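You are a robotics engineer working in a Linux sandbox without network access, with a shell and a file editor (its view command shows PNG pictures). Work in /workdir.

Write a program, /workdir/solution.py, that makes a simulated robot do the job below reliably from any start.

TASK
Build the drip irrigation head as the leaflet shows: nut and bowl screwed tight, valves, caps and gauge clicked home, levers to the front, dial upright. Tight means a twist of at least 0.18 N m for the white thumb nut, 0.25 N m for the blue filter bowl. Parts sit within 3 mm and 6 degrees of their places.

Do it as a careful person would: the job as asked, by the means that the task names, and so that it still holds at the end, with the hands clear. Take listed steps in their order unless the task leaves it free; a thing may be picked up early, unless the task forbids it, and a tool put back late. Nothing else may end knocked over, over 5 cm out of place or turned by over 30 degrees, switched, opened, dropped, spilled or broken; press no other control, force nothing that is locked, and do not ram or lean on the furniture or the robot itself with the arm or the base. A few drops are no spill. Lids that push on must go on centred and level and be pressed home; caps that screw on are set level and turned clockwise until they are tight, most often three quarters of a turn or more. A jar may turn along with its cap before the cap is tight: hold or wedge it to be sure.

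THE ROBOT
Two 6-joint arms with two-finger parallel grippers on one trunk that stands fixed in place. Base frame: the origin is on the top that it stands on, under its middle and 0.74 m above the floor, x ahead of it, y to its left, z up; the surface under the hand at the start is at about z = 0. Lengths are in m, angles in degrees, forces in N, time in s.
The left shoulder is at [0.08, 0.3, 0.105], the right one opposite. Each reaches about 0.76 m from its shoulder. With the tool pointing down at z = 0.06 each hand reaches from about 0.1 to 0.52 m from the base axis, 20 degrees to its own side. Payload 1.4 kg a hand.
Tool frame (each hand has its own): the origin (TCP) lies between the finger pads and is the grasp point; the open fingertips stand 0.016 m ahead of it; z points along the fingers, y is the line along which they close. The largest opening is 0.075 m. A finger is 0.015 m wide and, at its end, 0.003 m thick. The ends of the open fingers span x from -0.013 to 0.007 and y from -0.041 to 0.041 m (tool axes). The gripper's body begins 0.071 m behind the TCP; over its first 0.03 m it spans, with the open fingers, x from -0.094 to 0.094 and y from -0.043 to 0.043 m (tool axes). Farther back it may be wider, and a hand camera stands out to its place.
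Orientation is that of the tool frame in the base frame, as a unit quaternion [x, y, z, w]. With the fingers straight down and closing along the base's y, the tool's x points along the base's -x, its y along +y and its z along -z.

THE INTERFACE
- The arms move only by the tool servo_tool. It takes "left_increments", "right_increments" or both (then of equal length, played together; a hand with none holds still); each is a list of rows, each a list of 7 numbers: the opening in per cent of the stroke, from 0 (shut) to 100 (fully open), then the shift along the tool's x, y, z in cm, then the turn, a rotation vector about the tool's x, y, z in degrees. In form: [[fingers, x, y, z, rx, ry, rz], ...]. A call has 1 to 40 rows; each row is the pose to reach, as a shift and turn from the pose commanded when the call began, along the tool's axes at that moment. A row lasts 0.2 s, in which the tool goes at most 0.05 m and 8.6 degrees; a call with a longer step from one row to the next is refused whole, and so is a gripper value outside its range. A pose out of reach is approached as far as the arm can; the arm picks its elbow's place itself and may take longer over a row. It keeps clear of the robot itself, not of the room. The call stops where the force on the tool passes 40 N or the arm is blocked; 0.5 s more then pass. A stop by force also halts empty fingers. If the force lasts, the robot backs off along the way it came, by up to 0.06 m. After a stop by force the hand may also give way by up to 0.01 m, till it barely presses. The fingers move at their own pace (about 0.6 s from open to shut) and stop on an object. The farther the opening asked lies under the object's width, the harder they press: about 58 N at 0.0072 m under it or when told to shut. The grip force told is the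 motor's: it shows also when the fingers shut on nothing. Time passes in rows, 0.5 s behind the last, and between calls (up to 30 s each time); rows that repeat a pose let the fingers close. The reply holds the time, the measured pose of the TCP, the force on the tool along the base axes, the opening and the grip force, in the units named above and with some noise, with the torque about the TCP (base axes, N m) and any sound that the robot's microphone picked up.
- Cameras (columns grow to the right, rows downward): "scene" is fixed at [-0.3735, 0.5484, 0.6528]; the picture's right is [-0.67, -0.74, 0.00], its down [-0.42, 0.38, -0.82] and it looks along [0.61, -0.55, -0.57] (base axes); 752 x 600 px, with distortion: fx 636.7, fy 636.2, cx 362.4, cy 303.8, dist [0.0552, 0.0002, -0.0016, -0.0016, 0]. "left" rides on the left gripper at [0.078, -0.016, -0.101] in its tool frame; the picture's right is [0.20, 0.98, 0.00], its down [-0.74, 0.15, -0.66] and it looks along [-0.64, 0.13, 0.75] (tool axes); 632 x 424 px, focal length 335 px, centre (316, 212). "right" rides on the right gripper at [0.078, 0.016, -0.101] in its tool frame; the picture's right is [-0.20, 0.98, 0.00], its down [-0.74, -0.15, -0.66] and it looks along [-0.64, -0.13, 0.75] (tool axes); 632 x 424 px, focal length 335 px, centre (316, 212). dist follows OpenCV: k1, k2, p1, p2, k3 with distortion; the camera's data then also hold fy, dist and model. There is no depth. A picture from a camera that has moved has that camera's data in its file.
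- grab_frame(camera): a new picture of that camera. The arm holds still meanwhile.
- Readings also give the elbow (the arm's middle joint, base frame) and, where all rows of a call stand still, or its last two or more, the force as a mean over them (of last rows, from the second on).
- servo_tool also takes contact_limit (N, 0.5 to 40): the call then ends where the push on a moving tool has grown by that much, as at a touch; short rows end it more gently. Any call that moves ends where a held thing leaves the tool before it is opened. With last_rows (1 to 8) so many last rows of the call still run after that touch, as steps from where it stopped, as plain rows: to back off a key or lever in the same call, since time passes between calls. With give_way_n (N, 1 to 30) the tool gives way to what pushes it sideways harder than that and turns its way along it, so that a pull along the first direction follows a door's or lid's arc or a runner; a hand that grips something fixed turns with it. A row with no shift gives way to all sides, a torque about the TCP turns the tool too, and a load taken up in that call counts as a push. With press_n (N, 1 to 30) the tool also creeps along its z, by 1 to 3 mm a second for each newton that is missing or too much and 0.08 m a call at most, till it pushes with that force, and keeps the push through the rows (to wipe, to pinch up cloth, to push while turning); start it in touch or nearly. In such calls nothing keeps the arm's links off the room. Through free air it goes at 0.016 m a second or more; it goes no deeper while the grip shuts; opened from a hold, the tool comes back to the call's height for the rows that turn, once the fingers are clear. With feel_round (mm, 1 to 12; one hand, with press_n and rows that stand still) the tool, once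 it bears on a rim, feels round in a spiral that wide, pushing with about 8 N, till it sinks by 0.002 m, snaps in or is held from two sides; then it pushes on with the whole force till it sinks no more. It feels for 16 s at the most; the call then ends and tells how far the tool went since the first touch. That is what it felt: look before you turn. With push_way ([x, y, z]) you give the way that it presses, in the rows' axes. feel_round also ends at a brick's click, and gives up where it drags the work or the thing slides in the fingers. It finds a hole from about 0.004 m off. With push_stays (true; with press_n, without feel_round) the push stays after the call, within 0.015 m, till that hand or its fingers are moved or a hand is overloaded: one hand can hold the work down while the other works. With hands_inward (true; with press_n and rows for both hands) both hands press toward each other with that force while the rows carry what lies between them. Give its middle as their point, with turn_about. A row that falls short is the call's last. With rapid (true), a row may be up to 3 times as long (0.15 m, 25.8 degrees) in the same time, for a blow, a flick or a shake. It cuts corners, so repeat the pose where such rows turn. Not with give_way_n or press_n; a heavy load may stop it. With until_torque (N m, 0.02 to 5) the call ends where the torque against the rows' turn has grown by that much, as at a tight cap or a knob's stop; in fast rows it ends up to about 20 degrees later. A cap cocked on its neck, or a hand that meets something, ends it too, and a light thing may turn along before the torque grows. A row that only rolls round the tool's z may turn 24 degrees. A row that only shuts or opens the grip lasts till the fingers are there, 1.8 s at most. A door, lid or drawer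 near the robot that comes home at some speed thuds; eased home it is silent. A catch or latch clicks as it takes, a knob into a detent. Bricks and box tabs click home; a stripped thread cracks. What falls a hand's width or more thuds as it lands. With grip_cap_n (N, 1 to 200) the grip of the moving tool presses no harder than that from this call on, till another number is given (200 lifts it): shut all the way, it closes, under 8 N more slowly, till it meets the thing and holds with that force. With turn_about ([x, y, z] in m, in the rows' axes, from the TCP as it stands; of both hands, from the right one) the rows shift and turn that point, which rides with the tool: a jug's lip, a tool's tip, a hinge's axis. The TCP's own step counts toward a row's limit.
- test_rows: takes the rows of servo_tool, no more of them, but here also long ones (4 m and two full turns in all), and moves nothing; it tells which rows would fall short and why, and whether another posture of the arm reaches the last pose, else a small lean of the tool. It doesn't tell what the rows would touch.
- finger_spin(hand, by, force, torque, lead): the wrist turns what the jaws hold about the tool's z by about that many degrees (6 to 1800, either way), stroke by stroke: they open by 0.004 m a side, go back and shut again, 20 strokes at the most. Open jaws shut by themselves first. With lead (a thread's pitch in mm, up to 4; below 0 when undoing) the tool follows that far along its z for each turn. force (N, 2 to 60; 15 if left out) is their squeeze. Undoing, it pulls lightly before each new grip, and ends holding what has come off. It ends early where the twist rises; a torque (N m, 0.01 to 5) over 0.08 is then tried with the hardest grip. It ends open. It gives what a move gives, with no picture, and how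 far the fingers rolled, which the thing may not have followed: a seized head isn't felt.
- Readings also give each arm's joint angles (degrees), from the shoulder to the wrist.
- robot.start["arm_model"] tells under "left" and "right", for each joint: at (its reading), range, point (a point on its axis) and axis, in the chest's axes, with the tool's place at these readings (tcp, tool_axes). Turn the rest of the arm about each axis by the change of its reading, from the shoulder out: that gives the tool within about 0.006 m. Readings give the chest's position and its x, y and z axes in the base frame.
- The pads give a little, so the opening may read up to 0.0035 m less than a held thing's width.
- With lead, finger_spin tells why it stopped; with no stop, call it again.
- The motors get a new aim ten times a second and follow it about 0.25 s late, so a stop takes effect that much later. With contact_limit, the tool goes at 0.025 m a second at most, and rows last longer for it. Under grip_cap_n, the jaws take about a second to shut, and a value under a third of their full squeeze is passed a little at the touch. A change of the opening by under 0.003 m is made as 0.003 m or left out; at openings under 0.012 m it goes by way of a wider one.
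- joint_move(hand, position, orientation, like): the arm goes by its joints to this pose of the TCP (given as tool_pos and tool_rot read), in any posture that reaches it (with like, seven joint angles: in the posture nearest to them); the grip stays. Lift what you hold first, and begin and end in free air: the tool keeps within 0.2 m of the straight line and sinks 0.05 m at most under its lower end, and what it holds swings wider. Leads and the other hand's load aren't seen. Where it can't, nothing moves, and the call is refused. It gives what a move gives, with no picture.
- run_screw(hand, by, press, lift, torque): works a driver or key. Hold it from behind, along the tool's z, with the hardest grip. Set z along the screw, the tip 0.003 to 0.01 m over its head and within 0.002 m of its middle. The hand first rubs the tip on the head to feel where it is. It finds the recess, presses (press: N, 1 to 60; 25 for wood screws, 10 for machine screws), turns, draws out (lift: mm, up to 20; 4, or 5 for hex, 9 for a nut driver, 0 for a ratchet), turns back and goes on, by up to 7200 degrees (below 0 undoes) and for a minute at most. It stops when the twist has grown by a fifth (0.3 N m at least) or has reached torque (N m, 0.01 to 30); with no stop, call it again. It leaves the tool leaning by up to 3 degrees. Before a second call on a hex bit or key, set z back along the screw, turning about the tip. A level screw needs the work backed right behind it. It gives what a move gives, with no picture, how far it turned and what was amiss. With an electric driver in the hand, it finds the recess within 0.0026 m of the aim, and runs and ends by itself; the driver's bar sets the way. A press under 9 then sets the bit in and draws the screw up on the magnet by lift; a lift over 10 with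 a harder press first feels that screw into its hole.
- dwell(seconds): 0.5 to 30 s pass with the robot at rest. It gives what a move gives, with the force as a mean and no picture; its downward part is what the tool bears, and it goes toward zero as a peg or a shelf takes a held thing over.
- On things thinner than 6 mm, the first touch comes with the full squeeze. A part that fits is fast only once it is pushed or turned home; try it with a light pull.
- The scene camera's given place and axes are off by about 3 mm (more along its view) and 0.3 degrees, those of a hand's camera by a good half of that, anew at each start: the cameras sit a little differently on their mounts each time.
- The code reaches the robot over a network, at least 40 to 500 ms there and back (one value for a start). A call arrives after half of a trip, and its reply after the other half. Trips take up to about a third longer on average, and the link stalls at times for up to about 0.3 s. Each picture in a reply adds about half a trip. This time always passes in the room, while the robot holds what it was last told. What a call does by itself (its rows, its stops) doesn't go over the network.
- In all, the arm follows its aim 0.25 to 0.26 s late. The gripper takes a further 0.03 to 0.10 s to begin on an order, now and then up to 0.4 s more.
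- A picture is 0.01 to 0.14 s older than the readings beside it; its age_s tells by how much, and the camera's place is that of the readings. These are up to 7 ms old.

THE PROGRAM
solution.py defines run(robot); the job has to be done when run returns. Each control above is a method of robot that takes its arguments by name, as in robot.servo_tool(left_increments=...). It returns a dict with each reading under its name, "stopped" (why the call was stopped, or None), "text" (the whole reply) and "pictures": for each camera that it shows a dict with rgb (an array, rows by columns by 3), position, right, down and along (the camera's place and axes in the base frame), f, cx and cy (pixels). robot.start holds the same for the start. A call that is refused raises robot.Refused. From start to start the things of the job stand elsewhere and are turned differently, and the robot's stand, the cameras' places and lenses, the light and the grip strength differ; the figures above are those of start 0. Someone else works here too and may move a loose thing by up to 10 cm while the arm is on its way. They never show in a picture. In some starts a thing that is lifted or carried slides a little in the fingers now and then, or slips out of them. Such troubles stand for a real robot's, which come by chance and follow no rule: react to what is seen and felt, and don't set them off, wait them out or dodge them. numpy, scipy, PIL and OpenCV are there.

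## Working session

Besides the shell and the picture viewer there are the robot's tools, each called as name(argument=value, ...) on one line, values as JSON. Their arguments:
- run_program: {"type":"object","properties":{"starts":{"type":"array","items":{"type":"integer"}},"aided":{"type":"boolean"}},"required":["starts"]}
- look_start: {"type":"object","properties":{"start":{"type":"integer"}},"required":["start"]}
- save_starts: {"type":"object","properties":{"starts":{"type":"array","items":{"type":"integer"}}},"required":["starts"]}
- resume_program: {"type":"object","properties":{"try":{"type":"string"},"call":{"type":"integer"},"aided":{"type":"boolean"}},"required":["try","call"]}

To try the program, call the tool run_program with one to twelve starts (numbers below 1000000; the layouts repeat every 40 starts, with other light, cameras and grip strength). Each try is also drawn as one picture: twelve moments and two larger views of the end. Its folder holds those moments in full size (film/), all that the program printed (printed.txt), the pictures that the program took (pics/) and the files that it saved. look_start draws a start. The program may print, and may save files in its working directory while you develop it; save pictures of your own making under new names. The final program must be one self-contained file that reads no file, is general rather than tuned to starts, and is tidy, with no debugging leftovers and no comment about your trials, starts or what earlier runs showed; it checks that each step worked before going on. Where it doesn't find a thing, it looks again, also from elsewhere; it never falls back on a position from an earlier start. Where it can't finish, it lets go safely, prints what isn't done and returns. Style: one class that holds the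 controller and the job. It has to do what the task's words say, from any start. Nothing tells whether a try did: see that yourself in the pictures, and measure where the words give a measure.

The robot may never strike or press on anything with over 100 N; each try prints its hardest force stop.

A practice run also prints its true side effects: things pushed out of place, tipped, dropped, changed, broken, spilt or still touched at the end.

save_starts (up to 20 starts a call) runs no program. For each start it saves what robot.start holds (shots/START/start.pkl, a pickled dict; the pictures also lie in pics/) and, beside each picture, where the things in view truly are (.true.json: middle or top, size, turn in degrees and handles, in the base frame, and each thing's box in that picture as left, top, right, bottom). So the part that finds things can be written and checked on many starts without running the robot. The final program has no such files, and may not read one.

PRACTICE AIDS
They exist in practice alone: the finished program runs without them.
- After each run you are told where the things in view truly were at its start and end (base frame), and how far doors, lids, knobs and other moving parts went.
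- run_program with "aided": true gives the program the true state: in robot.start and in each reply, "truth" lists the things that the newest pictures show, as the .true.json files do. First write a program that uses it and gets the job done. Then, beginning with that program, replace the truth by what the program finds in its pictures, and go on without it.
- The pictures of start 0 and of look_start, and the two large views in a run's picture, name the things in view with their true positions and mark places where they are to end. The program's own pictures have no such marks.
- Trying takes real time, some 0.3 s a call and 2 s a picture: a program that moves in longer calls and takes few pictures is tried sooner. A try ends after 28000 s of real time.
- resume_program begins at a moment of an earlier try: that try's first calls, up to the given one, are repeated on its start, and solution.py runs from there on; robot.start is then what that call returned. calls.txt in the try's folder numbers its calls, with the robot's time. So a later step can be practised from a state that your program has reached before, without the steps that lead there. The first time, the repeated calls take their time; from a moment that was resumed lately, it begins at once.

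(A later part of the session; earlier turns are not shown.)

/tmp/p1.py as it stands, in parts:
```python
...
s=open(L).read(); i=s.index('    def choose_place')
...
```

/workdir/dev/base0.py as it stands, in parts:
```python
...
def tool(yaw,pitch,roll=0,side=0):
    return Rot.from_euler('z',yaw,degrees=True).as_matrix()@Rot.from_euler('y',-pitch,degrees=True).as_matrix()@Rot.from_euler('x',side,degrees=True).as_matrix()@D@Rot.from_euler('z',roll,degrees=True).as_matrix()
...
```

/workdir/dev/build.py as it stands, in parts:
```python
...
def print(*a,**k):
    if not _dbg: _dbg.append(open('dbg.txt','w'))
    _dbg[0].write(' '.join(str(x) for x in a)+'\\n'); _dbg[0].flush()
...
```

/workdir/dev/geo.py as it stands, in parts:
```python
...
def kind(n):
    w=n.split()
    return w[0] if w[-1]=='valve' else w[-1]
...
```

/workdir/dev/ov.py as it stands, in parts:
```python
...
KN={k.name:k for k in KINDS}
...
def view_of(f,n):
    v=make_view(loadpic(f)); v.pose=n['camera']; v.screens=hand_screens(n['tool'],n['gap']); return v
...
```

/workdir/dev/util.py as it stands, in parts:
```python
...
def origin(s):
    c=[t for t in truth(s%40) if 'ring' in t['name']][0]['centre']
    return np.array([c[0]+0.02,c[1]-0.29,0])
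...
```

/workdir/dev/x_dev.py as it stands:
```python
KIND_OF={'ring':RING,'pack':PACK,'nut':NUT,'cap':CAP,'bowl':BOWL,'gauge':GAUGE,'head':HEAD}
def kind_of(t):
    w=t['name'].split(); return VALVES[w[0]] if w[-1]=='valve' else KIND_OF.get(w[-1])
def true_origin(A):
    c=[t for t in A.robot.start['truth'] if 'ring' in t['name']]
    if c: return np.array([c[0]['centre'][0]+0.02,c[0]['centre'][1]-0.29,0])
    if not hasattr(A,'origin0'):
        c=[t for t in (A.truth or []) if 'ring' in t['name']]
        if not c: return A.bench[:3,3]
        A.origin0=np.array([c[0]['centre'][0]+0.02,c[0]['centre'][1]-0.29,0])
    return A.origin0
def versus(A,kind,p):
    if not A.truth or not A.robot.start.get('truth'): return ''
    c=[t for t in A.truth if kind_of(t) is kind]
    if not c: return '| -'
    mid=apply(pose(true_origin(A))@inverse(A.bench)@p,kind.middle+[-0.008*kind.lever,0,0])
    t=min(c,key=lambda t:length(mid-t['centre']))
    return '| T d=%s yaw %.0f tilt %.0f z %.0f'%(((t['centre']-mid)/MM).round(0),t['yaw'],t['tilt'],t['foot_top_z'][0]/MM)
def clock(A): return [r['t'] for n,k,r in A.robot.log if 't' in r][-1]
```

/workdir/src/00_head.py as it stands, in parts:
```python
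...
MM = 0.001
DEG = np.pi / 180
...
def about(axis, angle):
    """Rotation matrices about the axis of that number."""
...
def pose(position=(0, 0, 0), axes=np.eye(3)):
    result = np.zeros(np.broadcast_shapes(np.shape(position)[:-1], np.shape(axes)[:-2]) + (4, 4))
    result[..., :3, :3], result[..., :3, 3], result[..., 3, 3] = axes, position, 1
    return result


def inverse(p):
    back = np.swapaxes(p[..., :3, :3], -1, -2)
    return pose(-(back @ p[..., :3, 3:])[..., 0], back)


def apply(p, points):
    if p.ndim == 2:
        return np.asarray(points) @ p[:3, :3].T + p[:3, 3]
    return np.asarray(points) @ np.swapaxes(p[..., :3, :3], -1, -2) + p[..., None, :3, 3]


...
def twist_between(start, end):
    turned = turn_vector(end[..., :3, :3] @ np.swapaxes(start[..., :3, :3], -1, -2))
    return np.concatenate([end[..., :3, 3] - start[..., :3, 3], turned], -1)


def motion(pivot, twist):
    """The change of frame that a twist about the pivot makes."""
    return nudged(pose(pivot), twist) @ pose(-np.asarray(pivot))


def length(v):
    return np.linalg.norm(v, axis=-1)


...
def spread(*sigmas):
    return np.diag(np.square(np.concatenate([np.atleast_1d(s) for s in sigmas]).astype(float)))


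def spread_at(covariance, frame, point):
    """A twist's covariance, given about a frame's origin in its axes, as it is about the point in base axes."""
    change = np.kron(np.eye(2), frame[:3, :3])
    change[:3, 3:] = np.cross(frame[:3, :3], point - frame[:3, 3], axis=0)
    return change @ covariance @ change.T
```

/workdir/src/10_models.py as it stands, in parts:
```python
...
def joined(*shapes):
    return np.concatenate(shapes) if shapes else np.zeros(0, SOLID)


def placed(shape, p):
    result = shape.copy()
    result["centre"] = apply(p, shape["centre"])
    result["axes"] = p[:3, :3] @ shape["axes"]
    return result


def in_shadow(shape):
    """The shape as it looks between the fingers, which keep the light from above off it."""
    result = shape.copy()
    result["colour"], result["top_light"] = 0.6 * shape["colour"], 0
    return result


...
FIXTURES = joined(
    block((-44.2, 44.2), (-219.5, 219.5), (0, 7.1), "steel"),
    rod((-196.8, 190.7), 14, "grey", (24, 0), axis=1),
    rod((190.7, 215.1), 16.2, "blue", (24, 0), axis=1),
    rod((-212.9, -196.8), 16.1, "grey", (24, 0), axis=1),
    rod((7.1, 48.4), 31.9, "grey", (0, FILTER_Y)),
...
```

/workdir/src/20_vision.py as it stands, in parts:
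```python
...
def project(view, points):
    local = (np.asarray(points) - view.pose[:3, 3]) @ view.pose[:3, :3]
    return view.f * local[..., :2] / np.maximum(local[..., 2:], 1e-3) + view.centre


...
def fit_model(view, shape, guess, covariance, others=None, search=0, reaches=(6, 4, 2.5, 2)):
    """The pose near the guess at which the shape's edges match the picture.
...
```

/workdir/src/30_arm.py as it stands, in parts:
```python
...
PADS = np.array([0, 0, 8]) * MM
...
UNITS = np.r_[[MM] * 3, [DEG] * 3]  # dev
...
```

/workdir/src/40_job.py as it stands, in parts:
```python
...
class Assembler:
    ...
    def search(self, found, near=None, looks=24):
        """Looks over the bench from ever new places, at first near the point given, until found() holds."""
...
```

```bash
cd /workdir && grep -n "load" dev/x_dev.py src/40_job.py | head -30; cat > dev/gpol.py <<'E'
"""all candidate fits of every held look, with their errors -> /tmp/gpol_<part>.pkl"""
from data import *
import re
part=int(sys.argv[1]); out=[]
for name in ('head','valve','pack','nut','cap','gauge','bowl'):
  H=[h for h in pickle.load(open('/tmp/held_%s.pkl'%name,'rb')) if h['truth']]
  for h in H[part::2]:
    n=h['n']; kind=KN[n['load'][0]]; tool=n['tool']; gripped=n['load'][1]; guess=tool@gripped; s=int(re.search(r'start(\d+)',h['f']).group(1))
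    W=pose(origin(s%40))@inverse(n['bench']); c=[t for t in h['truth'] if kind_of(t) is kind]
    if not c or not n['anchored']: continue
    def err(p):
        mid=apply(W@p,kind.middle+[-0.008*kind.lever,0,0]); t=min(c,key=lambda t:length(mid-t['centre'])); d=(mid-t['centre'])/MM
        return np.r_[d,np.arccos(np.clip(p[2,2],-1,1))/DEG-t['tilt']]
    if length(err(guess)[:3])>45: continue
    v=view_of(h['f'],n); others=joined(placed(FIXTURES,n['bench']),*[placed(KN[k].shape,P) for k,P,_ in n['parts']],n['robot'],n['leaflet'])
    def fitted(pitch,shift,swing,search,sunk=0,spin=0):
        g=tool@motion(PADS,np.r_[0,0,0,pitch*DEG*Y])@gripped; g=g@pose(-sunk*MM*Z,about(2,spin*DEG))
        doubt=spread_at(spread([shift*MM,0.5*MM,shift*MM],np.array([0.5,swing,0.5])*DEG),tool@pose(PADS),g[:3,3])
        f=fit_model(v,in_shadow(kind.shape),g,doubt,others,search)
        return dict(score=f.score,count=f.count,err=err(f.pose),move=twist_between(gripped,inverse(tool)@f.pose)/UNITS,px=project(v,apply(f.pose,kind.middle[None]))[0],surprise=f.surprise)
    a,b=fitted(0,0.8,1.2,0),fitted(0,4,2,28); score=max(a['score'],b['score']); far=[]
    if score<0.5:
        far=[fitted(p,4,5,20) for p in (-10,10,-22,22)]+[fitted(0,4,2,20,k) for k in (14,24) if kind.height>0.06]
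        far+=[fitted(p,4,8,24,spin=sp) for p in (-36,36,-54,54,-72,72) if score<0.3 for sp in ((0,-40,40) if kind.lever else (0,))]
    out.append(dict(name=name,f=h['f'],t=h['t'],guess=err(guess),fit=a,slid=b,far=far))
pickle.dump(out,open('/tmp/gpol_%d.pkl'%part,'wb')); print(len(out))
E
cd dev && (OMP_NUM_THREADS=1 python3 gpol.py 0 & OMP_NUM_THREADS=1 python3 gpol.py 1; wait)
```

```text
src/40_job.py:46:            astray=False, gap=STROKE, opening=STROKE, load=None)
src/40_job.py:129:    def rooms(self, arm, q, solids, gap, load=None, floor=0.0):
src/40_job.py:137:        hand = hand_balls(gap, arm.side) if load is None else np.vstack([hand_balls(gap, arm.side), load])
src/40_job.py:149:        load = None if arm.load is None else load_balls(arm.load.kind, arm.load.grasp)
src/40_job.py:152:        end_room = self.rooms(arm, ends, solids, gap, load, 0.03).min(1)
src/40_job.py:163:            return max((wanted - self.rooms(arm, steps, solids, gap, load, 0.03).min(1)).max(),
src/40_job.py:189:    def grips_no_load(self, arm):
src/40_job.py:190:        """Whether the fingers have shut on nothing, or on the fixture that their load was to go over."""
src/40_job.py:192:        return arm.gap < (arm.load.gap - 0.006 if at_fixture and arm.load.kind is not RING else
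src/40_job.py:193:                          min(0.4 * arm.load.gap, 0.006))
src/40_job.py:217:            if arm.load is not None and ("left the tool" in reply["text"] or self.grips_no_load(arm)):
src/40_job.py:218:                name, arm.load, self.last_seen = arm.load.kind.name, None, self.tool_of(arm)[:3, 3] * [1, 1, 0]
src/40_job.py:396:        if arm.load is not None:
src/40_job.py:397:            others = joined(others, placed(arm.load.kind.shape, self.tool_of(arm) @ arm.load.grasp))
src/40_job.py:413:        self.robot.note("look", robot=view.robot, leaflet=self.leaflet, arm=arm.name, camera=view.pose, q=arm.q, play=arm.play, gap=arm.gap, bench=self.bench, tool=self.tool_of(arm), score=fit.score, anchored=view.anchored, sighting=arm.sightings[-1] if view.anchored else None, load=None if arm.load is None else (arm.load.kind.name, arm.load.grasp), parts=[(p.kind.name, p.pose, p.fitted) for p in self.parts])  # dev
1003
1000
```

```bash
cd /workdir && cat > dev/gpol2.py <<'E'
import pickle,numpy as np
R=pickle.load(open('/tmp/gpol_0.pkl','rb'))+pickle.load(open('/tmp/gpol_1.pkl','rb'))
L=np.linalg.norm
def cand(r,margin=0.15):
    a,b=r['fit'],r['slid']; score=max(a['score'],b['score'])
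    if r['far']:
        s=max(r['far'],key=lambda f:f['score']*(f['count']>25))
        if s['score']>score+margin: b=s
    return a,b
rows=[]
for r in R:
    a,b=cand(r); px=L(a['px']-b['px'])
    if b['score']>max(a['score']+0.1,0.35):
        rows.append((a['score'],b['score'],px,L(a['err'][:3]),L(b['err'][:3]),L(b['move'][:3]),b['move'][4],a['err'][3],b['err'][3],r))
rows.sort(key=lambda x:x[0])
print(len(R),len(rows))
for x in rows:
    if abs(x[3]-x[4])>0.8 and (x[2]>4 or x[1]>x[0]+0.3): print(x[-1]['name'][:4],'%.2f %.2f px %.0f err %.1f -> %.1f move %.0f %.0f tilt %.0f %.0f'%x[:9],'WORSE' if x[4]>x[3] else '',x[-1]['f'].split('/')[3].replace('_start',':'),x[-1]['f'].split('/')[-1][:3])
E
python3 dev/gpol2.py
```

```text
2003 63
cap 0.03 0.85 px 16 err 8.7 -> 1.5 move 8 -0 tilt -2 -2  030:93 415
valv 0.05 0.70 px 40 err 20.3 -> 1.5 move 21 2 tilt 0 1  030:95 544
pack 0.08 0.59 px 19 err 8.2 -> 1.4 move 9 -2 tilt 0 -2  033:162 247
valv 0.09 0.45 px 30 err 19.2 -> 1.0 move 19 -5 tilt -6 -2  030:84 520
valv 0.09 0.41 px 30 err 19.8 -> 1.6 move 19 -6 tilt -6 -2  030:84 514
pack 0.09 0.77 px 12 err 5.6 -> 1.2 move 5 -1 tilt 0 -1  034:248 192
pack 0.10 0.80 px 6 err 5.2 -> 1.6 move 7 -3 tilt 0 1  033:222 148
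valv 0.10 0.40 px 14 err 14.2 -> 0.7 move 14 -4 tilt -4 -0  034:240 562
valv 0.10 0.47 px 20 err 14.7 -> 2.5 move 14 2 tilt -1 -0  042:331 494
gaug 0.28 0.71 px 6 err 10.5 -> 1.2 move 10 -1 tilt 0 -0  043:335 532
gaug 0.30 0.67 px 6 err 10.6 -> 0.9 move 10 -1 tilt -0 -0  043:335 505
gaug 0.32 0.67 px 10 err 12.7 -> 0.7 move 11 -2 tilt 1 0  043:335 482
gaug 0.32 0.71 px 9 err 10.8 -> 1.1 move 13 -3 tilt 1 -2  043:335 555
gaug 0.32 0.82 px 8 err 9.7 -> 1.5 move 12 -2 tilt -2 -0  043:335 428
gaug 0.34 0.69 px 8 err 11.5 -> 0.6 move 9 1 tilt 1 -0  043:335 543
head 0.37 0.54 px 6 err 2.1 -> 4.7 move 7 4 tilt -2 1 WORSE 032:156 710
gaug 0.45 0.73 px 5 err 9.0 -> 1.0 move 10 0 tilt 1 0  043:335 455
gaug 0.46 0.86 px 5 err 10.4 -> 1.1 move 10 -1 tilt -0 -0  033:238 540
gaug 0.46 0.77 px 5 err 8.6 -> 1.6 move 9 -0 tilt -0 -1  033:238 682
gaug 0.46 0.72 px 4 err 8.4 -> 0.8 move 8 0 tilt 0 -0  033:215 680
gaug 0.47 0.74 px 4 err 8.2 -> 1.1 move 9 -0 tilt -0 -1  033:215 655
gaug 0.48 0.77 px 5 err 9.4 -> 1.9 move 9 0 tilt -0 -1  033:238 674
gaug 0.49 0.72 px 4 err 8.9 -> 1.6 move 9 -0 tilt -0 -1  033:238 709
gaug 0.49 0.82 px 3 err 8.8 -> 1.8 move 8 0 tilt -1 -1  033:238 489
gaug 0.50 0.81 px 4 err 9.0 -> 1.5 move 8 0 tilt -1 -1  033:238 603
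gaug 0.51 0.84 px 5 err 9.5 -> 1.2 move 8 -0 tilt -0 -0  033:215 429
gaug 0.51 0.86 px 4 err 8.3 -> 0.7 move 9 -1 tilt -0 1  033:215 438
gaug 0.51 0.80 px 4 err 9.0 -> 1.7 move 8 -0 tilt -0 -0  033:238 553
gaug 0.51 0.83 px 3 err 7.5 -> 1.0 move 8 0 tilt -0 -0  033:238 511
gaug 0.51 0.81 px 3 err 7.4 -> 0.7 move 9 0 tilt 0 0  043:335 391
gaug 0.52 0.84 px 5 err 11.1 -> 2.2 move 8 0 tilt -0 -1  033:238 528
gaug 0.52 0.82 px 4 err 8.9 -> 1.6 move 8 0 tilt 0 -0  033:238 565
gaug 0.52 0.84 px 3 err 8.1 -> 1.5 move 8 0 tilt -0 -0  033:238 501
gaug 0.53 0.73 px 5 err 8.8 -> 0.3 move 8 0 tilt -0 -0  033:215 633
gaug 0.53 0.85 px 3 err 8.4 -> 1.2 move 8 0 tilt -0 -0  033:215 557
gaug 0.53 0.76 px 4 err 9.5 -> 1.5 move 8 1 tilt 0 -0  033:238 577
```

```bash
cd /workdir && sed -n 1,128p src/40_job.py; cat dev/spin.py
```

```text
# ---------------------------------------------------------------- the controller and the job

class Trouble(Exception):
    """A step that did not work."""


class Assembler:
    """Drives both arms, keeps a picture of the bench and works through the leaflet."""

    def __init__(self, robot):
        self.robot = robot
        self.random = np.random.default_rng(1)
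        self.arms = [self.make_arm("left", 1), self.make_arm("right", -1)]
        self.bench = None
        self.leaflet = joined()
        self.seats = []
        self.parts = []
        self.grasps = {kind.name: grasps_of(kind) for kind in KINDS}
        self.busy = self.arms[0]
        self.last_seen = None
        self.fallen = None
        self.trying = None
        self.failed = []
        self.places_used = []
        self.snaps = 0
        self.read(robot.start)
        for arm in self.arms:
            arm.aim, arm.home = arm.q.copy(), arm.q.copy()

    # ------------------------------------------------------------ readings and the arms' true places

    def make_arm(self, name, side):
        start = self.robot.start
        shoulder = np.array(start["arm_model"][name]["point"])
        base = np.array(start["chest position"]) + np.r_[shoulder[0, :2], shoulder[1, 2]]
        tool = pose(start[name + "_tool_pos"], Rotation.from_quat(start[name + "_tool_rot"]).as_matrix())
        view = make_view(start["pictures"][name])
        view.screens = hand_screens(tool, STROKE)
        view.window = cv2.erode(np.uint8(~hidden_by(view, joined())), np.ones((41, 41)), borderValue=0)
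        return SimpleNamespace(
            name=name, side=side, base=base, mount=inverse(tool) @ view.pose, first_view=view,
            errors=np.zeros(len(ERROR_SPREAD)), doubt=spread(ERROR_SPREAD), sightings=[], local=None,
            q=None, aim=None, home=None, lags=np.outer([-1, 1], FRICTION), way=np.zeros(6), play=np.zeros(6),
            astray=False, gap=STROKE, opening=STROKE, load=None)

    def read(self, reply):
        """Takes in the readings; the tool's pose refines the coarser joint angles."""
        weights = np.r_[[1 / (0.1 * MM)] * 3, [1 / (0.06 * DEG)] * 3]
        for arm in self.arms:
            angles = np.delete(reply[arm.name + "_joint angles"], 2) - np.array([0, 0, 0, 0, 90, 0])
            q = angles * DEG * [-arm.side, 1, 1, 1, -arm.side, -arm.side]
            tool = pose(reply[arm.name + "_tool_pos"], Rotation.from_quat(reply[arm.name + "_tool_rot"]).as_matrix())
            slopes = weights[:, None] * jacobian(arm.base, q)
            miss = weights * twist_between(forward(arm.base, q)[0], tool)
            q = q + np.linalg.solve(slopes.T @ slopes + np.eye(6) / (0.035 * DEG) ** 2, slopes.T @ miss)
            if arm.q is not None:
                arm.play = np.clip(arm.play + (q - arm.q) / BACKLASH, -1, 1)
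            arm.q, arm.gap = q, reply[arm.name + "_finger_gap"]
            arm.force = np.array(reply[arm.name + "_ft_force"])  # dev
            arm.push, arm.twist = reply[arm.name + "_ft_force"][2], reply[arm.name + "_wrist_torque"][2]
        self.snaps += "snap" in str(reply.get("heard"))
        self.truth = reply.get("truth")  # dev
        return reply

    def versus(self, kind, p):  # dev
        return versus(self, kind, p)  # dev
  # dev
    @staticmethod
    def correction(arm, q):
        """The change of frame from the plain model to the truth, with what the last picture has added."""
        stand = motion(arm.base, arm.errors[24:30])
        if arm.local is None:
            return stand
        away = length((np.reshape(q, (-1, 6))[0] - arm.local.q) * [1.5, 1.5, 1.5, 1, 1, 1])
        return motion(arm.local.pivot, arm.local.twist * np.exp(-(away / 0.9) ** 2)) @ stand

    def tool_of(self, arm, q=None):
        """Where the tool truly is, now or at those joint readings."""
        q = arm.q if q is None else q
        return self.correction(arm, q) @ forward(arm.base, true_angles(arm.errors, q, arm.play))[0]

    def angles_for(self, arm, tools):
        """The joint readings at which the tool truly is at those poses."""
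        q = backward(arm.base, tools)
        for _ in range(2):
            plain = backward(arm.base, inverse(self.correction(arm, q)) @ tools)
            q = plain - (true_angles(arm.errors, q, arm.play) - q)
        return q

    # ------------------------------------------------------------ room to move

    def other(self, arm):
        return self.arms[arm is self.arms[0]]

    def frame(self):
        """The robot's mast and the feet of its arms. They stand as far off as the hands are in their first posture."""
        shift = np.mean([self.tool_of(arm, arm.home) - forward(arm.base, arm.home)[0] for arm in self.arms], 0)[:3, 3]
        feet = [placed(ARM_FOOT, pose(arm.base * [1, 1, 0])) for arm in self.arms]
        return placed(joined(MAST, *feet), pose(shift * [1, 1, 0]))

    @staticmethod
    def arm_solids(arm, q):
        """The arm's links and then its hand."""
        stand = motion(arm.base, arm.errors[24:30])
        tool, points, _ = forward(arm.base, true_angles(arm.errors, q, arm.play))
        links = [beam(points[k] - 0.04 * unit(points[k + 1] - points[k]),
                      points[k + 1] + 0.04 * unit(points[k + 1] - points[k]), radius)
                 for k, radius in ((1, 52), (2, 60), (3, 62))]
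        return placed(joined(*links, placed(HAND, tool)), stand)

    def fixed_solids(self):
        fitted = [placed(part.kind.shape, part.pose) for part in self.parts if part.fitted]
        return joined(placed(FIXTURES, self.bench), *fitted)

    def loose_parts(self, kind=None):
        return [part for part in self.parts if not part.fitted and (kind is None or part.kind is kind)]

    def loose_solids(self, but=None):
        return joined(*[placed(part.kind.shape, part.pose) for part in self.loose_parts() if part is not but])

    def obstacles(self, arm, but=None, parked=False):
        """All that the arm has to keep clear of, with the other arm where it is or as it is when parked."""
        other = self.other(arm)
        things = joined() if self.bench is None else joined(self.fixed_solids(), self.loose_solids(but), self.leaflet)
        return joined(things, self.frame(), self.arm_solids(other, parked_posture(other) if parked else other.q))

"""spin.py RUN_startS pic..: the valves' turns and tilts, from pictures of a final run"""
from lib import *
run=sys.argv[1]; s=int(run.split('start')[1]); b0=pose(origin(s%40))
for p in sys.argv[2:]:
    f=glob.glob(f'/workdir/runs/{run}/pics/{p}_*.png')[0]; v=make_view(loadpic(f)); side=1 if 'left' in f else -1
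    mount=pose([0.078,-0.016*side,-0.101],np.array([[0.2*side,0.98,0],[-0.74,0.15*side,-0.66],[-0.64,0.13*side,0.75]]).T)
    tool=v.pose@inverse(mount); v.screens=hand_screens(tool,0.03); pivot=v.pose[:3,3]+0.15*v.pose[:3,2]
    S=joined(FIXTURES,*[placed(VALVES[c].shape,pose([0,y*MM,0.044])) for c,y in SOCKET_Y.items()])
    shape=placed(S,pose(-pivot)@b0); doubt=spread([0.012]*3,[3*DEG]*3)
    fit=best_fit(fit_model(v,shape,pose(pivot,turn(r*DEG*v.pose[:3,2])),doubt,joined(),66,(10,6,4,2.5,2)) for r in (0,-3.5,3.5))
    b=fit.pose@pose(-pivot)@b0; out=''
    for c,y in SOCKET_Y.items():
        g=b@pose([0,y*MM,0.044]); F=best_fit(fit_model(v,VALVES[c].shape,g@pose(axes=about(2,a*DEG)),spread([0.2*MM]*3,np.array([1,1,8])*DEG),placed(FIXTURES,b)) for a in (-6,0,6))
        if F.count>30: out+=' %s %.2f %s'%(c[0],F.score,(twist_between(g,F.pose)[3:]/DEG).round(1))
    print(p,'%.2f'%fit.score,out)
```

```bash
cd /workdir && sed -n 128,600p src/40_job.py | sed 's/^ *print(.*# dev$//' | grep -v '^$' | sed -n 1,470p
```

```text
    def rooms(self, arm, q, solids, gap, load=None, floor=0.0):
        """Distance from each ball of the arm, in each of the postures, to the solids, the bench and itself.
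        The last column holds the room that the robot's own guard leaves.
        """
        q = np.reshape(q, (-1, 6))
        tools, points, _ = forward(arm.base, true_angles(arm.errors, q, arm.play))
        stand = motion(arm.base, arm.errors[24:30])
        hand = hand_balls(gap, arm.side) if load is None else np.vstack([hand_balls(gap, arm.side), load])
        links, link_radii = link_balls(apply(stand, points))
        centres = np.concatenate([apply(stand @ tools, hand[:, :3]), links], 1)
        room = distance_to(solids, centres.reshape(-1, 3)).reshape(centres.shape[:2])
        room = np.minimum(room, centres[..., 2] - floor)
        upper = apply(stand, points[:, 1]), apply(stand, points[:, 2])
        room[:, :len(hand)] = np.minimum(room[:, :len(hand)], distance_to_line(*upper, centres[:, :len(hand)]) - 0.03)
        return np.c_[room - np.r_[hand[:, 3], link_radii], guard_room(arm, self.other(arm), q, gap)]
    def route(self, arm, goal):
        """Postures that lead to the goal through free air, if possible high over all that stands on the bench."""
        solids = self.obstacles(arm)
        load = None if arm.load is None else load_balls(arm.load.kind, arm.load.grasp)
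        gap = max(arm.gap, arm.opening)
        ends = np.array([arm.q, goal])
        end_room = self.rooms(arm, ends, solids, gap, load, 0.03).min(1)
        end_points = forward(arm.base, ends)[0][:, :3, 3]
        def shortfall(path):
            corners = np.array([arm.q] + path)
            steps = np.concatenate([np.linspace(a, b, 2 + int(np.abs(b - a).max() / (2.5 * DEG)))
                                    for a, b in zip(corners, corners[1:])])
            points = forward(arm.base, steps)[0][:, :3, 3]
            away = points[:, None] - end_points
            wanted = np.minimum((end_room - 0.002 + 0.2 * length(away)).min(1), 0.025)
            height = np.minimum((end_points[:, 2] - 0.015 + length(away[..., :2])).min(1), 0.17)
            return max((wanted - self.rooms(arm, steps, solids, gap, load, 0.03).min(1)).max(),
                       0.02 * (height - points[:, 2]).max())
        paths = [[goal]] + [[raised(arm.q, a * DEG), raised(goal, b * DEG), goal] for a, b in
                            ((8, 8), (18, 18), (8, 25), (25, 8), (30, 30), (45, 45))]
        for _ in range(40):
            vias = [raised(q, self.random.uniform(0, 45) * DEG) + self.random.normal(0, 15 * DEG, 6) for q in ends]
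            paths.append([*np.clip(vias, *EASY_RANGE), goal])
        least = np.inf, None
        for path in paths:
            missing = shortfall(path)
            if missing <= 0:
                return path
            least = min(least, (missing, path), key=lambda pair: pair[0])
        if least[0] > 0.01:
            raise Trouble("there is no free way for the %s arm" % arm.name)
        return least[1]
    # ------------------------------------------------------------ moving
    def order(self, control, **arguments):
        try:
            return self.read(getattr(self.robot, control)(**arguments))
        except self.robot.Refused as refusal:
            raise Trouble("the robot refused a move (%s)" % refusal) from refusal
    def grips_no_load(self, arm):
        """Whether the fingers have shut on nothing, or on the fixture that their load was to go over."""
        at_fixture = distance_to(self.fixed_solids(), apply(self.tool_of(arm), TIPS[None]))[0] < 0.004
        return arm.gap < (arm.load.gap - 0.006 if at_fixture and arm.load.kind is not RING else
                          min(0.4 * arm.load.gap, 0.006))
    def drive(self, arm, aims, pace=1.0, hold=1, **options):
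        """Plays joint aims as rows of the tool, and returns the last reply."""
        steps, last = [], arm.aim
        for aim in np.clip(aims, LOWEST - 0.8 * DEG, HIGHEST + 0.8 * DEG):
            tools = forward(arm.base, np.linspace(last, aim, 9))[0]
            twists = twist_between(tools[:-1], tools[1:])
            rows = 8 * max(length(twists[:, :3]).max() / 0.044, length(twists[:, 3:]).max() / (8 * DEG))
            steps += list(np.linspace(last, aim, 2 + int(rows / pace))[1:])
            last = aim
        steps += [last] * hold
        for first in range(0, len(steps), 40):
            chunk = np.array(steps[first:first + 40])
            moves = inverse(forward(arm.base, arm.aim)[0]) @ forward(arm.base, chunk)[0]
            rows = np.c_[np.full(len(chunk), 100 * arm.opening / STROKE), moves[:, :3, 3] * 100,
                         turn_vector(moves[:, :3, :3]) / DEG]
            reply = self.order("servo_tool", **{arm.name + "_increments": rows.tolist()}, **options)
            arm.aim = chunk[-1]
            self.robot.note("aim", arm=arm.name, aim=arm.aim, q=arm.q, way=arm.way)  # dev
            if reply["stopped"] or reply.get("heard"): print("    !", reply["t"], reply["stopped"], reply.get("heard"), arm.force)  # dev
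            short = "out of reach" in reply["text"]
            if reply["stopped"] or short:
                arm.aim, arm.way, arm.astray = arm.q.copy(), np.zeros(6), True
            if arm.load is not None and ("left the tool" in reply["text"] or self.grips_no_load(arm)):
                name, arm.load, self.last_seen = arm.load.kind.name, None, self.tool_of(arm)[:3, 3] * [1, 1, 0]
                raise Trouble("the %s slipped out of the fingers" % name)
            if reply["stopped"]:
                break
            if short:
                self.failed += [self.trying] * 2 * (self.trying is not None)
                self.resume_control(arm)
                raise Trouble("the %s arm fell short" % arm.name)
        return reply
    def follow(self, arm, path, pace=1.0, hold=1, touching=False, **options):
        """Goes through the postures, leading each joint by as much as its friction holds it back.
        A lead changes in a row of its own, except where the robot takes the way of a turn from the rows.
        """
        aims, start, last, lead, turned_at = [], arm.q, arm.q, arm.aim - arm.q, arm.q
        for q in path:
            moving = np.abs(q - last) > 0.03 * DEG
            way = np.where(moving, np.sign(q - last), arm.way)
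            turned_at = np.where(way != arm.way, last, turned_at)
            new_lead = np.where(moving, np.where(way > 0, arm.lags[1], arm.lags[0]), lead)
            if np.abs(q - last).max() < 15 * DEG and np.abs(new_lead - lead).max() > 0.4 * DEG and not options:
                aims.append(last + new_lead)
            aims.append(q + new_lead)
            last, lead, arm.way = q, new_lead, way
        reply = self.drive(arm, aims, pace, hold, **options)
        moved = (arm.q - turned_at) * arm.way
        arm.play = np.where(moved > 2 * BACKLASH, arm.way, arm.play)
        if not touching and not reply["stopped"]:
            lag = np.clip((arm.aim - arm.q) * arm.way, 0.2 * FRICTION, 2.6 * FRICTION) * arm.way
            running = moved > np.where(turned_at == start, 0.25, 3) * DEG
            for row, sign in enumerate((-1, 1)):
                learnt = (arm.way == sign) & (running | (np.abs(lag) > np.abs(arm.lags[row])))
                arm.lags[row] = np.where(learnt, lag, arm.lags[row])
        return reply
    def travel(self, arm, goal, opening=None):
        """Goes to that posture through free air. Fingers that are to open wider are first drawn clear."""
        if opening is not None:
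            gaps = np.arange(opening, arm.gap, -0.004)
            if any(self.rooms(arm, arm.q, self.obstacles(arm), gap).min() < 0.004 for gap in gaps):
                self.draw_back(arm)
            arm.opening = opening
        self.resume_control(arm)
        reply = self.follow(arm, self.route(arm, goal), hold=2)
        if reply["stopped"] or np.abs(arm.q - goal).max() > 8 * DEG:
            raise Trouble("the %s arm was held up on its way" % arm.name)
        self.resume_control(arm)
    def line_to(self, arm, goal, point, start=None):
        """Postures that take the tool's point straight to where the goal has it."""
        start = (self.tool_of(arm) if start is None else start) @ pose(point)
        twist = twist_between(start, goal @ pose(point))
        count = 1 + int(max(length(twist[:3]) / 0.012, length(twist[3:]) / (4 * DEG)))
        return [self.leaning(arm, nudged(start, twist * (k + 1) / count) @ pose(-point), point) for k in range(count)]
    def glide(self, arm, goal, point=PADS, pace=0.35, touching=False):
        reply = self.follow(arm, self.line_to(arm, goal, point), pace, 2, touching)
        if reply["stopped"] and not touching:
            raise Trouble("the %s hand ran into something" % arm.name)
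    def with_elbow_still(self, arm, q, point, place):
        """The posture near q that has the tool's point at that place.
        A joint at rest sticks and then jumps. With the elbow still, these jumps don't throw the tool aside.
        """
        q = q.copy()
        for _ in range(3):
            now = apply(self.tool_of(arm, q), point)
            q[[0, 1, 3]] += np.linalg.solve(jacobian(arm.base, q, now)[:3, [0, 1, 3]], place - now)
        return q
    def approach(self, arm, goal, point, height, within):
        """Brings the tool's point that high over its place at the goal, all joints taking a short run-up."""
        place = apply(goal, point) + height * Z
        q = self.with_elbow_still(arm, self.angles_for(arm, goal), point, place)
        before = self.angles_for(arm, shifted(self.tool_of(arm, q), 0.008 * Z))
        run_up = np.where(q >= before, 1, -1) * np.maximum(np.abs(q - before), RUN_UP)
        run_up[[0, 4, 5]] = np.where(np.abs(q - before) < RUN_UP / 2, RUN_UP, run_up)[[0, 4, 5]]
        path = self.line_to(arm, self.tool_of(arm, q - run_up), point)[:-1] + [q - run_up, q - 0.5 * run_up, q]
        if self.follow(arm, path, 0.5, hold=2)["stopped"]:
            raise Trouble("the %s hand ran into something" % arm.name)
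        self.trim(arm, point, place, within)
    def sink(self, arm, point, place, then=(), touching=True):
        """Lowers the tool's point to the place with the elbow still, and goes on through the postures then."""
        now = apply(self.tool_of(arm), point)
        path = [self.with_elbow_still(arm, arm.q, point, now + share * (place - now)) for share in (0.5, 1)]
        return self.follow(arm, path + list(then), 0.25, 2, touching)
    def trim(self, arm, point, place, within):
        """Moves the tool's point sideways over the place, by the two joints that run smoothly enough for that."""
        for _ in range(4):
            now = apply(self.tool_of(arm), point)
            self.robot.note("miss", miss=place - now)  # dev
            if length((place - now)[:2]) < within:
                return
            step = np.zeros(6)
            step[[0, 3]] = np.linalg.lstsq(jacobian(arm.base, arm.q, now)[:2, [0, 3]], (place - now)[:2], rcond=None)[0]
            step = np.clip(step, -1.2 * DEG, 1.2 * DEG)
            turned = (np.abs(step) > 0.06 * DEG) & (np.sign(step) != arm.way)
            arm.way = np.where(turned, np.sign(step), arm.way)
            lead = np.where(turned, 0.8 * np.where(step > 0, arm.lags[1], arm.lags[0]), arm.aim - arm.q)
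            self.drive(arm, [arm.q + step + lead], hold=2)
        self.robot.note("miss", miss=place - apply(self.tool_of(arm), point))  # dev
    def press(self, arm, rest, point, force):
        """Leads the joints beyond the aim rest by as much as pushes the tool's point down with that force."""
        lead = jacobian(arm.base, arm.q, apply(self.tool_of(arm), point))[:3].T @ (-force * Z) / STIFFNESS
        return self.drive(arm, [rest + lead], 0.25, hold=2)
    def relax(self, arm, hold=1):
        """Takes all push off the tool."""
        self.drive(arm, [arm.q], hold=hold)
        arm.way = np.zeros(6)
    def leaning(self, arm, tool, point):
        """Joint readings that bring the point where that pose has it, with the tool leaning if it has to."""
        pivot = apply(tool, point)
        axis = np.cross(unit((pivot - arm.base) * [1, 1, 0]), Z)
        q = self.angles_for(arm, np.array([motion(pivot, np.r_[0, 0, 0, lean * DEG * axis]) @ tool
                                           for lean in range(0, 40, 2)]))
        return q[np.argmax(np.minimum(room_in_joints(q * [0, 1, 1, 1, 0, 0]), 1.5 * DEG))]
    def guard_room_at(self, arm, tools):
        return guard_room(arm, self.other(arm), self.angles_for(arm, tools), arm.opening)
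    def lifted(self, arm, tool, shift):
        """The tool's pose after that shift, and as far aside as the robot's guard asks for and the bench allows."""
        aside = np.vstack([0 * Z] + [far * length(shift) * heading(SPINS[::2]) for far in (0.15, 0.3, 0.5, 0.75)])
        tools = shifted(tool, shift + aside)
        if self.guard_room_at(arm, tools[:1])[0] > GUARD_ROOM:
            return tools[0]
        rooms = self.rooms(arm, self.angles_for(arm, tools), self.obstacles(arm, parked=True), arm.opening)
        free = rooms[:, :-1].min(1)
        merits = np.minimum(rooms[:, -1], GUARD_ROOM) + 2 * np.minimum(free, min(free[0], 0.005)) - 0.2 * length(aside)
        return tools[merits.argmax()]
    def drawn_back(self, arm, tool):
        """The tool's pose a hand's width up and back, from where its camera sees the place that it was at."""
        return self.lifted(arm, tool, 0.02 * Z + 0.038 * unit(Z - tool[:3, 2]))
    def set_fingers(self, arm, opening, rows=2, **options):
        arm.opening = float(np.clip(opening, 0, STROKE))
        return self.drive(arm, [arm.aim], hold=rows - 1, **options)
    def resume_control(self, arm):
        """Makes the aim of an arm that was stopped known again, if the robot can take its posture by the joints."""
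        if not arm.astray:
            return
        goal = np.clip(arm.q, LOWEST, HIGHEST)
        tool = forward(arm.base, goal)[0]
        with suppress(Trouble):
            self.order("joint_move", hand=arm.name, position=tool[:3, 3].tolist(),
                       orientation=Rotation.from_matrix(tool[:3, :3]).as_quat().tolist())
            arm.aim, arm.way, arm.astray = goal, np.zeros(6), False
    # ------------------------------------------------------------ looking
    def aim_view(self, arm, view, camera):
        view.pose = camera
        view.screens = hand_screens(camera @ inverse(nudged(arm.mount, arm.errors[30:])), arm.gap)
    def look(self, arm):
        """A picture by the hand's camera, whose place is found from the fixtures that it shows."""
        reply = self.robot.grab_frame(camera=arm.name)
        self.truth = reply.get("truth")  # dev
        view = make_view(reply["pictures"][arm.name])
        arm.q = backward(arm.base, view.pose @ inverse(arm.mount))
        guess = self.tool_of(arm) @ nudged(arm.mount, arm.errors[30:])
        pivot = guess[:3, 3] + 0.15 * guess[:3, 2]
        slopes = camera_model(arm, arm.q, arm.play, pivot)[1]
        doubt = 2 * (slopes @ arm.doubt @ slopes.T + UNEXPLAINED)
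        self.aim_view(arm, view, guess)
        shape = placed(self.fixed_solids(), pose(-pivot))
        other = self.other(arm)
        view.robot = joined(self.frame(), self.arm_solids(arm, arm.q)[:1], self.arm_solids(other, other.q))
        others = joined(self.loose_solids(), view.robot, self.leaflet)
        if arm.load is not None:
            others = joined(others, placed(arm.load.kind.shape, self.tool_of(arm) @ arm.load.grasp))
        reach = 2.5 * view.f * (np.sqrt(np.trace(doubt[3:, 3:])) + np.sqrt(np.trace(doubt[:3, :3])) / 0.25) / 2
        reach = int(np.clip(reach, 6, 66))
        fits = []
        for roll in (0, -3.5, 3.5) if reach > 30 else (0,):
            start = pose(pivot, turn(roll * DEG * guess[:3, 2]))
            fit = fit_model(view, shape, start, doubt, others, reach, (10, 6, 4, 2.5, 2) if reach > 12 else (4, 2.5, 2))
            fits.append((fit, start))
        fit, start = max(fits, key=lambda pair: pair[0].score)
        view.anchored = fit.score > 0.42 and fit.count > 60 and fit.surprise < 6
        if view.anchored:
            pull = -(fit.information + np.linalg.inv(doubt)) @ fit.drift
            arm.sightings.append((arm.q, arm.play, pivot, pose(pivot) @ inverse(start) @ guess, fit.information, pull))
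            calibrate(arm)
            self.aim_view(arm, view, self.tool_of(arm) @ nudged(arm.mount, arm.errors[30:]))
        if not view.anchored or fit.surprise > 3.5: print("    look", arm.name, "score %.2f n %d reach %d surprise %.1f" % (fit.score, fit.count, reach, fit.surprise), "moved", (twist_between(pose(pivot), view.pose @ inverse(guess) @ pose(pivot)) / np.r_[[MM] * 3, [DEG] * 3]).round(1))  # dev
        self.robot.note("look", robot=view.robot, leaflet=self.leaflet, arm=arm.name, camera=view.pose, q=arm.q, play=arm.play, gap=arm.gap, bench=self.bench, tool=self.tool_of(arm), score=fit.score, anchored=view.anchored, sighting=arm.sightings[-1] if view.anchored else None, load=None if arm.load is None else (arm.load.kind.name, arm.load.grasp), parts=[(p.kind.name, p.pose, p.fitted) for p in self.parts])  # dev
        return view
    def surroundings(self, view, but=None):
        """All that the view may show beside that part."""
        return joined(self.fixed_solids(), self.loose_solids(but), view.robot, self.leaflet)
    def viewpoints(self, arm, points):
        """Postures high over the bench, and which of the points the camera sees well from each."""
        q = self.random.uniform(np.array([-115, -35, 45, 35, -35, -110]) * DEG,
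                                np.array([115, 45, 125, 86, 35, 110]) * DEG, (12000, 6))
        tools = forward(arm.base, q)[0]
        cameras = tools @ arm.mount
        keep = (tools[:, 2, 3] > 0.2) & (cameras[:, 2, 3] < 0.42) & (cameras[:, 2, 2] < -0.45)
        keep &= (arm.side * tools[:, 1, 3] > -0.05) & (np.abs(tools[:, 1, 3] - self.bench[1, 3]) < 0.7)
        q, cameras = q[keep], cameras[keep]
        keep = self.rooms(arm, q, self.obstacles(arm, parked=True), STROKE).min(1) > 0.03
        q, cameras = q[keep], cameras[keep]
        local = apply(inverse(cameras), points)
        view = arm.first_view
        seen = sample(view.window, project(view, apply(view.pose, local))) > 0
        return q, seen & (length(local) < 0.48) & (cameras[:, None, 2, 3] > 0.58 * length(local))
    def visit(self, arm, q):
        """Looks from that posture, with open fingers and the other arm out of the way."""
        self.take_over(arm)
        self.travel(arm, q, STROKE)
        return self.look(arm)
    def look_at(self, arm, point):
        """Looks at the point from close by and aslant, or from as near as the arm has room to."""
        ways = about(2, SPINS)[:, None] @ about(1, np.arange(180, 155 if point[2] < 0.07 else 125, -10) * DEG)
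        q = self.angles_for(arm, (pose(point, ways) @ pose([0.04, 0, -0.12])).reshape(-1, 4, 4))
        q = q[(room_in_joints(q) > 3 * DEG) & (self.rooms(arm, q, self.obstacles(arm), STROKE).min(1) > 0.008)]
        if not len(q):
            q, seen = self.viewpoints(arm, point[None])
            away = (forward(arm.base, q)[0] @ arm.mount)[:, :3, 3] - point
            q = q[np.argsort(length(away) + away[:, 2] + ~seen[:, 0])[:6]]
        return self.visit(arm, q[np.argmin(length(q - arm.q) + self.random.uniform(0, 0.5, len(q)))])
    def take_over(self, arm):
        """Leaves the bench to this arm."""
        self.busy, other = arm, self.other(arm)
        if np.abs(other.q - parked_posture(other)).max() > 5 * DEG:
            self.travel(other, parked_posture(other))
    # ------------------------------------------------------------ getting its bearings
    def scene_view(self, reply):
        view = make_view(reply["pictures"]["scene"])
        view.robot = joined(self.frame(), *[self.arm_solids(arm, arm.q) for arm in self.arms])
        return view
    def find_bench(self):
        """Finds the manifold, with the rack and the ring's stand, and the leaflet in the scene camera's pictures."""
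        views = [self.scene_view(self.robot.start)]
        for arm in self.arms:
            self.follow(arm, [raised(arm.q, 15 * DEG)])
        seeds = [pose([0.26, y, 0]) for y in np.arange(-0.35, 0.36, 0.14)]
        doubt = spread([0.01, 0.01, 0.002], [0.3 * DEG, 0.3 * DEG, 2 * DEG])
        for swing in (55, 5, 95, 30):
            for arm in self.arms:
                self.travel(arm, parked_posture(arm, swing * DEG))
            views.append(self.scene_view(self.robot.grab_frame(camera="scene")))
            fits = [search_bench(view, FIXTURES, seeds, (0.12, 0.08), view.robot, doubt) for view in views[-2:]]
            fit = max(fits, key=lambda fit: fit.score * min(fit.count, 300))
            bench = pose(fit.pose[:3, 3] * [1, 1, 0], about(2, turn_vector(fit.pose[:3, :3])[2]))
            place, sure = find_leaflet(views, [hidden_by(view, view.robot) for view in views], fit.pose)
            if fit.score > 0.5 and fit.count > 150:
                self.bench, self.leaflet = bench, placed(LEAFLET, bench @ inverse(fit.pose) @ place)
                if sure > 0.15:
                    break
        if self.bench is None:
            raise Trouble("the manifold was not found")
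        self.robot.note("bench", bench=self.bench, leaflet=bench @ inverse(fit.pose) @ place, sure=sure)  # dev
    def find_errors(self, arm):
        """Looks at the fixtures from postures that lie far apart, which shows the arm's errors."""
        self.take_over(arm)
        marks = apply(self.bench, np.vstack([lattice([0], np.arange(-0.2, 0.31, 0.04), [0.03]), RACK_HOLES]))
        q, seen = self.viewpoints(arm, marks)
        apart = np.full(len(q), 1.3)
        for attempt in range(12):
            if len(arm.sightings) == 4:
                return
            if attempt in (4, 8) and len(arm.sightings) < 2:
                arm.errors, arm.doubt, arm.sightings, arm.local = 0 * arm.errors, spread(ERROR_SPREAD), [], None
            best = np.argmax(np.minimum(seen.sum(1), 9) / 9 + 0.5 * apart - 0.1 * length(q - arm.q))
            apart = np.minimum(apart, length(q - q[best]))
            self.visit(arm, q[best])
        if len(arm.sightings) < 2:
            raise Trouble("the %s hand's camera does not make out the manifold" % arm.name)
    # ------------------------------------------------------------ finding the parts
    def search(self, found, near=None, looks=24):
        """Looks over the bench from ever new places, at first near the point given, until found() holds."""
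        if found():
            return True
        spans = [np.arange(low, high, 0.025) for low, high in BENCH_TOP.T]
        points = apply(self.bench, lattice(*spans, [0.015]))
        points = points[distance_to(joined(self.leaflet, self.frame()), points) > 0.01]
        middle, span = (self.bench[:3, 3], 0.45) if near is None else (near, 0.12)
        worth = np.exp(-(length(points - middle) / span) ** 2) + 0.01
        options = [(arm, *self.viewpoints(arm, points)) for arm in self.arms]
        for _ in range(looks):
            merits = [seen @ worth / (3 + length(q - arm.q) + 2 * (arm is not self.busy)) for arm, q, seen in options]
            side = int(merits[1].max(initial=0) > merits[0].max(initial=0))
            (arm, q, seen), best = options[side], merits[side].argmax()
            view = self.visit(arm, q[best])
            self.take_stock(view)
            worth[seen[best]] *= np.where(in_sight(view, points[seen[best]], joined(view.robot, self.fixed_solids())),
                                          0.03, 0.5)
            seen[best] = False
            if found():
                return True
        return False
    def stations(self, kind):
        """Poses off the bare bench at which a part of that kind may stand, and those that such parts were seen at."""
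        stands = [*RING_ON_STAND, *RING_ON_NECK] if kind is RING else pose(RACK_HOLES) if kind.racked else []
        places = [place for place in self.places_used if place.kind is kind]
        rims = [np.r_[place.pose[:2, 3], rim] for place in places for rim in place.rims]
        rims += list(apply(self.bench, RACK_HOLES + 0.011 * Z)) if kind.racked else []
        caught = [p for rim in rims if kind is self.fallen for p in pose(rim - 0.003 * Z) @ COCKED]
        return ([self.bench @ stand for stand in stands] + [part.pose for part in self.loose_parts(kind)]
                + [place.pose for place in places] + caught)
    def note_part(self, view, part, fit):
        """Takes over what the fit says of a part; a turn that the view doesn't show stays as it was."""
        same = part.kind is fit.kind and angle_between(part.pose[:3, 2], fit.pose[:3, 2]) < 15 * DEG
        turned = read_turn(view, fit.kind, fit.pose)
        part.turn_known = turned is not None or same and part.turn_known
        part.pose = turned if turned is not None else turned_like(fit.pose, part.pose) if same else fit.pose
        part.kind, part.quality = fit.kind, fit.quality
    def take_stock(self, view, near=None):
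        """Brings the list of loose parts up to date with the view, all over or only round the point near."""
        def wanted(point):
            return near is None or length((point - near)[:2]) < 0.11
        def overlap(one, other):
            return distance_to(placed(one.kind.shape, one.pose), apply(other.pose, other.kind.middle[None]))[0] < 0.004
        known, unknown = self.fixed_solids(), joined(view.robot, self.leaflet)
        weigh_colours(view, self.bench, known, unknown)
        others, expected = joined(known, unknown), []
        for part in self.loose_parts():
            shape = placed(part.kind.shape, part.pose)
            outline = silhouette(view, shape, joined(others, self.loose_solids(but=part)))
            if outline.share > 0.45 and outline.whole > 0.65 and wanted(part.pose[:3, 3]):
                expected.append((part, bare_share(view, outline)))
            elif outline.whole > 0:
                mark_explained(view, shape)
        kinds = [kind for kind in KINDS if any(seat.kind is kind and not seat.done for seat in self.seats)]
        confirmed = []
        for fit in find_parts(view, kinds, self.stations, others, wanted, self.fallen):
            part = next((part for part in self.loose_parts() if overlap(part, fit) or overlap(fit, part)), None)
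            if part is None:
                part = SimpleNamespace(kind=None, pose=fit.pose, fitted=False, quality=0.0, turn_known=False)
                self.parts.append(part)
            if fit.quality * (1 if part.kind is fit.kind else 0.75) > part.quality:
                self.note_part(view, part, fit)
            confirmed.append(part)
        for part, bare in expected:
            if any(part is other for other in confirmed):
                continue
            fit = judge(view, part.kind, part.pose, joined(others, self.loose_solids(but=part)))
            if fit.score > 0.55 and fit.cover > 0.1:
                if fit.quality > part.quality:
                    self.note_part(view, part, fit)
            elif length(part.pose[:3, 3] - view.pose[:3, 3]) < 0.55:
                part.quality *= 0.85 if fit.score > 0.5 and fit.cover > 0 else 0.6
                if bare > 0.6 or part.quality < 0.3:
                    self.forget(part)
    def knows(self, part):
        return any(part is other for other in self.parts)
    def forget(self, part):
        self.parts = [other for other in self.parts if other is not part]
        self.last_seen = part.pose[:3, 3] * [1, 1, 0]
    def all_found(self):
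        """Whether a part has been seen well for each seat that is still empty."""
        return all(sum(part.quality > 0.9 for part in self.loose_parts(kind))
                   >= sum(seat.kind is kind and not seat.done for seat in self.seats) for kind in KINDS)
```

```bash
cd /workdir && ls runs/045_start343/pics | tail -40 | grep png | tr '\n' ' '; sed -n 665,690p runs/045_start343/calls.txt | cut -c1-150; grep -n "HEAD\b" src/10_models.py | head; sed -n '/^def read_turn/,/^def /p' src/26_parts.py src/25_find.py
```

```text
665_right.png 672_right.png 678_right.png 693_right.png 701_right.png 709_right.png 715_right.png 723_right.png 733_right.png 738_right.png 753_right.png 773_right.png 785_right.png 787_right.png 790_right.png 797_right.png 803_right.png 815_right.png 827_right.png 837_right.png 665 1409.5 s servo_tool
666 1410.7 s servo_tool
667 1411.9 s servo_tool
668 1413.3 s servo_tool
669 1415.0 s servo_tool
670 1416.8 s servo_tool
671 1421.1 s servo_tool
672 1421.2 s grab_frame
673 1423.7 s servo_tool
674 1424.8 s servo_tool
675 1426.0 s servo_tool
676 1427.2 s servo_tool
677 1427.3 s grab_frame
678 1429.2 s servo_tool
679 1430.3 s servo_tool
680 1431.5 s servo_tool
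681 1432.7 s servo_tool
682 1437.3 s servo_tool
683 1438.5 s servo_tool
684 1439.8 s servo_tool
685 1444.5 s servo_tool
686 1450.5 s servo_tool
687 1451.7 s servo_tool
688 1452.8 s servo_tool
689 1454.0 s servo_tool
690 1455.2 s servo_tool
160:HEAD = part_kind("head", "black", joined(rod((0, 13), 12.6, "black", bore=6.5), rod((13, 20.8), 12.6, "black"), BARBS),
163:KINDS = (BOWL, *VALVES.values(), RING, PACK, GAUGE, HEAD, NUT, CAP)
def read_turn(view, kind, p):
    """The pose with the turn about the part's axis that the view shows, or None."""
    return read_dial(view, p) if kind is GAUGE else read_barbs(view, p) if kind is HEAD else p


def turned_like(p, old, share=1.0):
```

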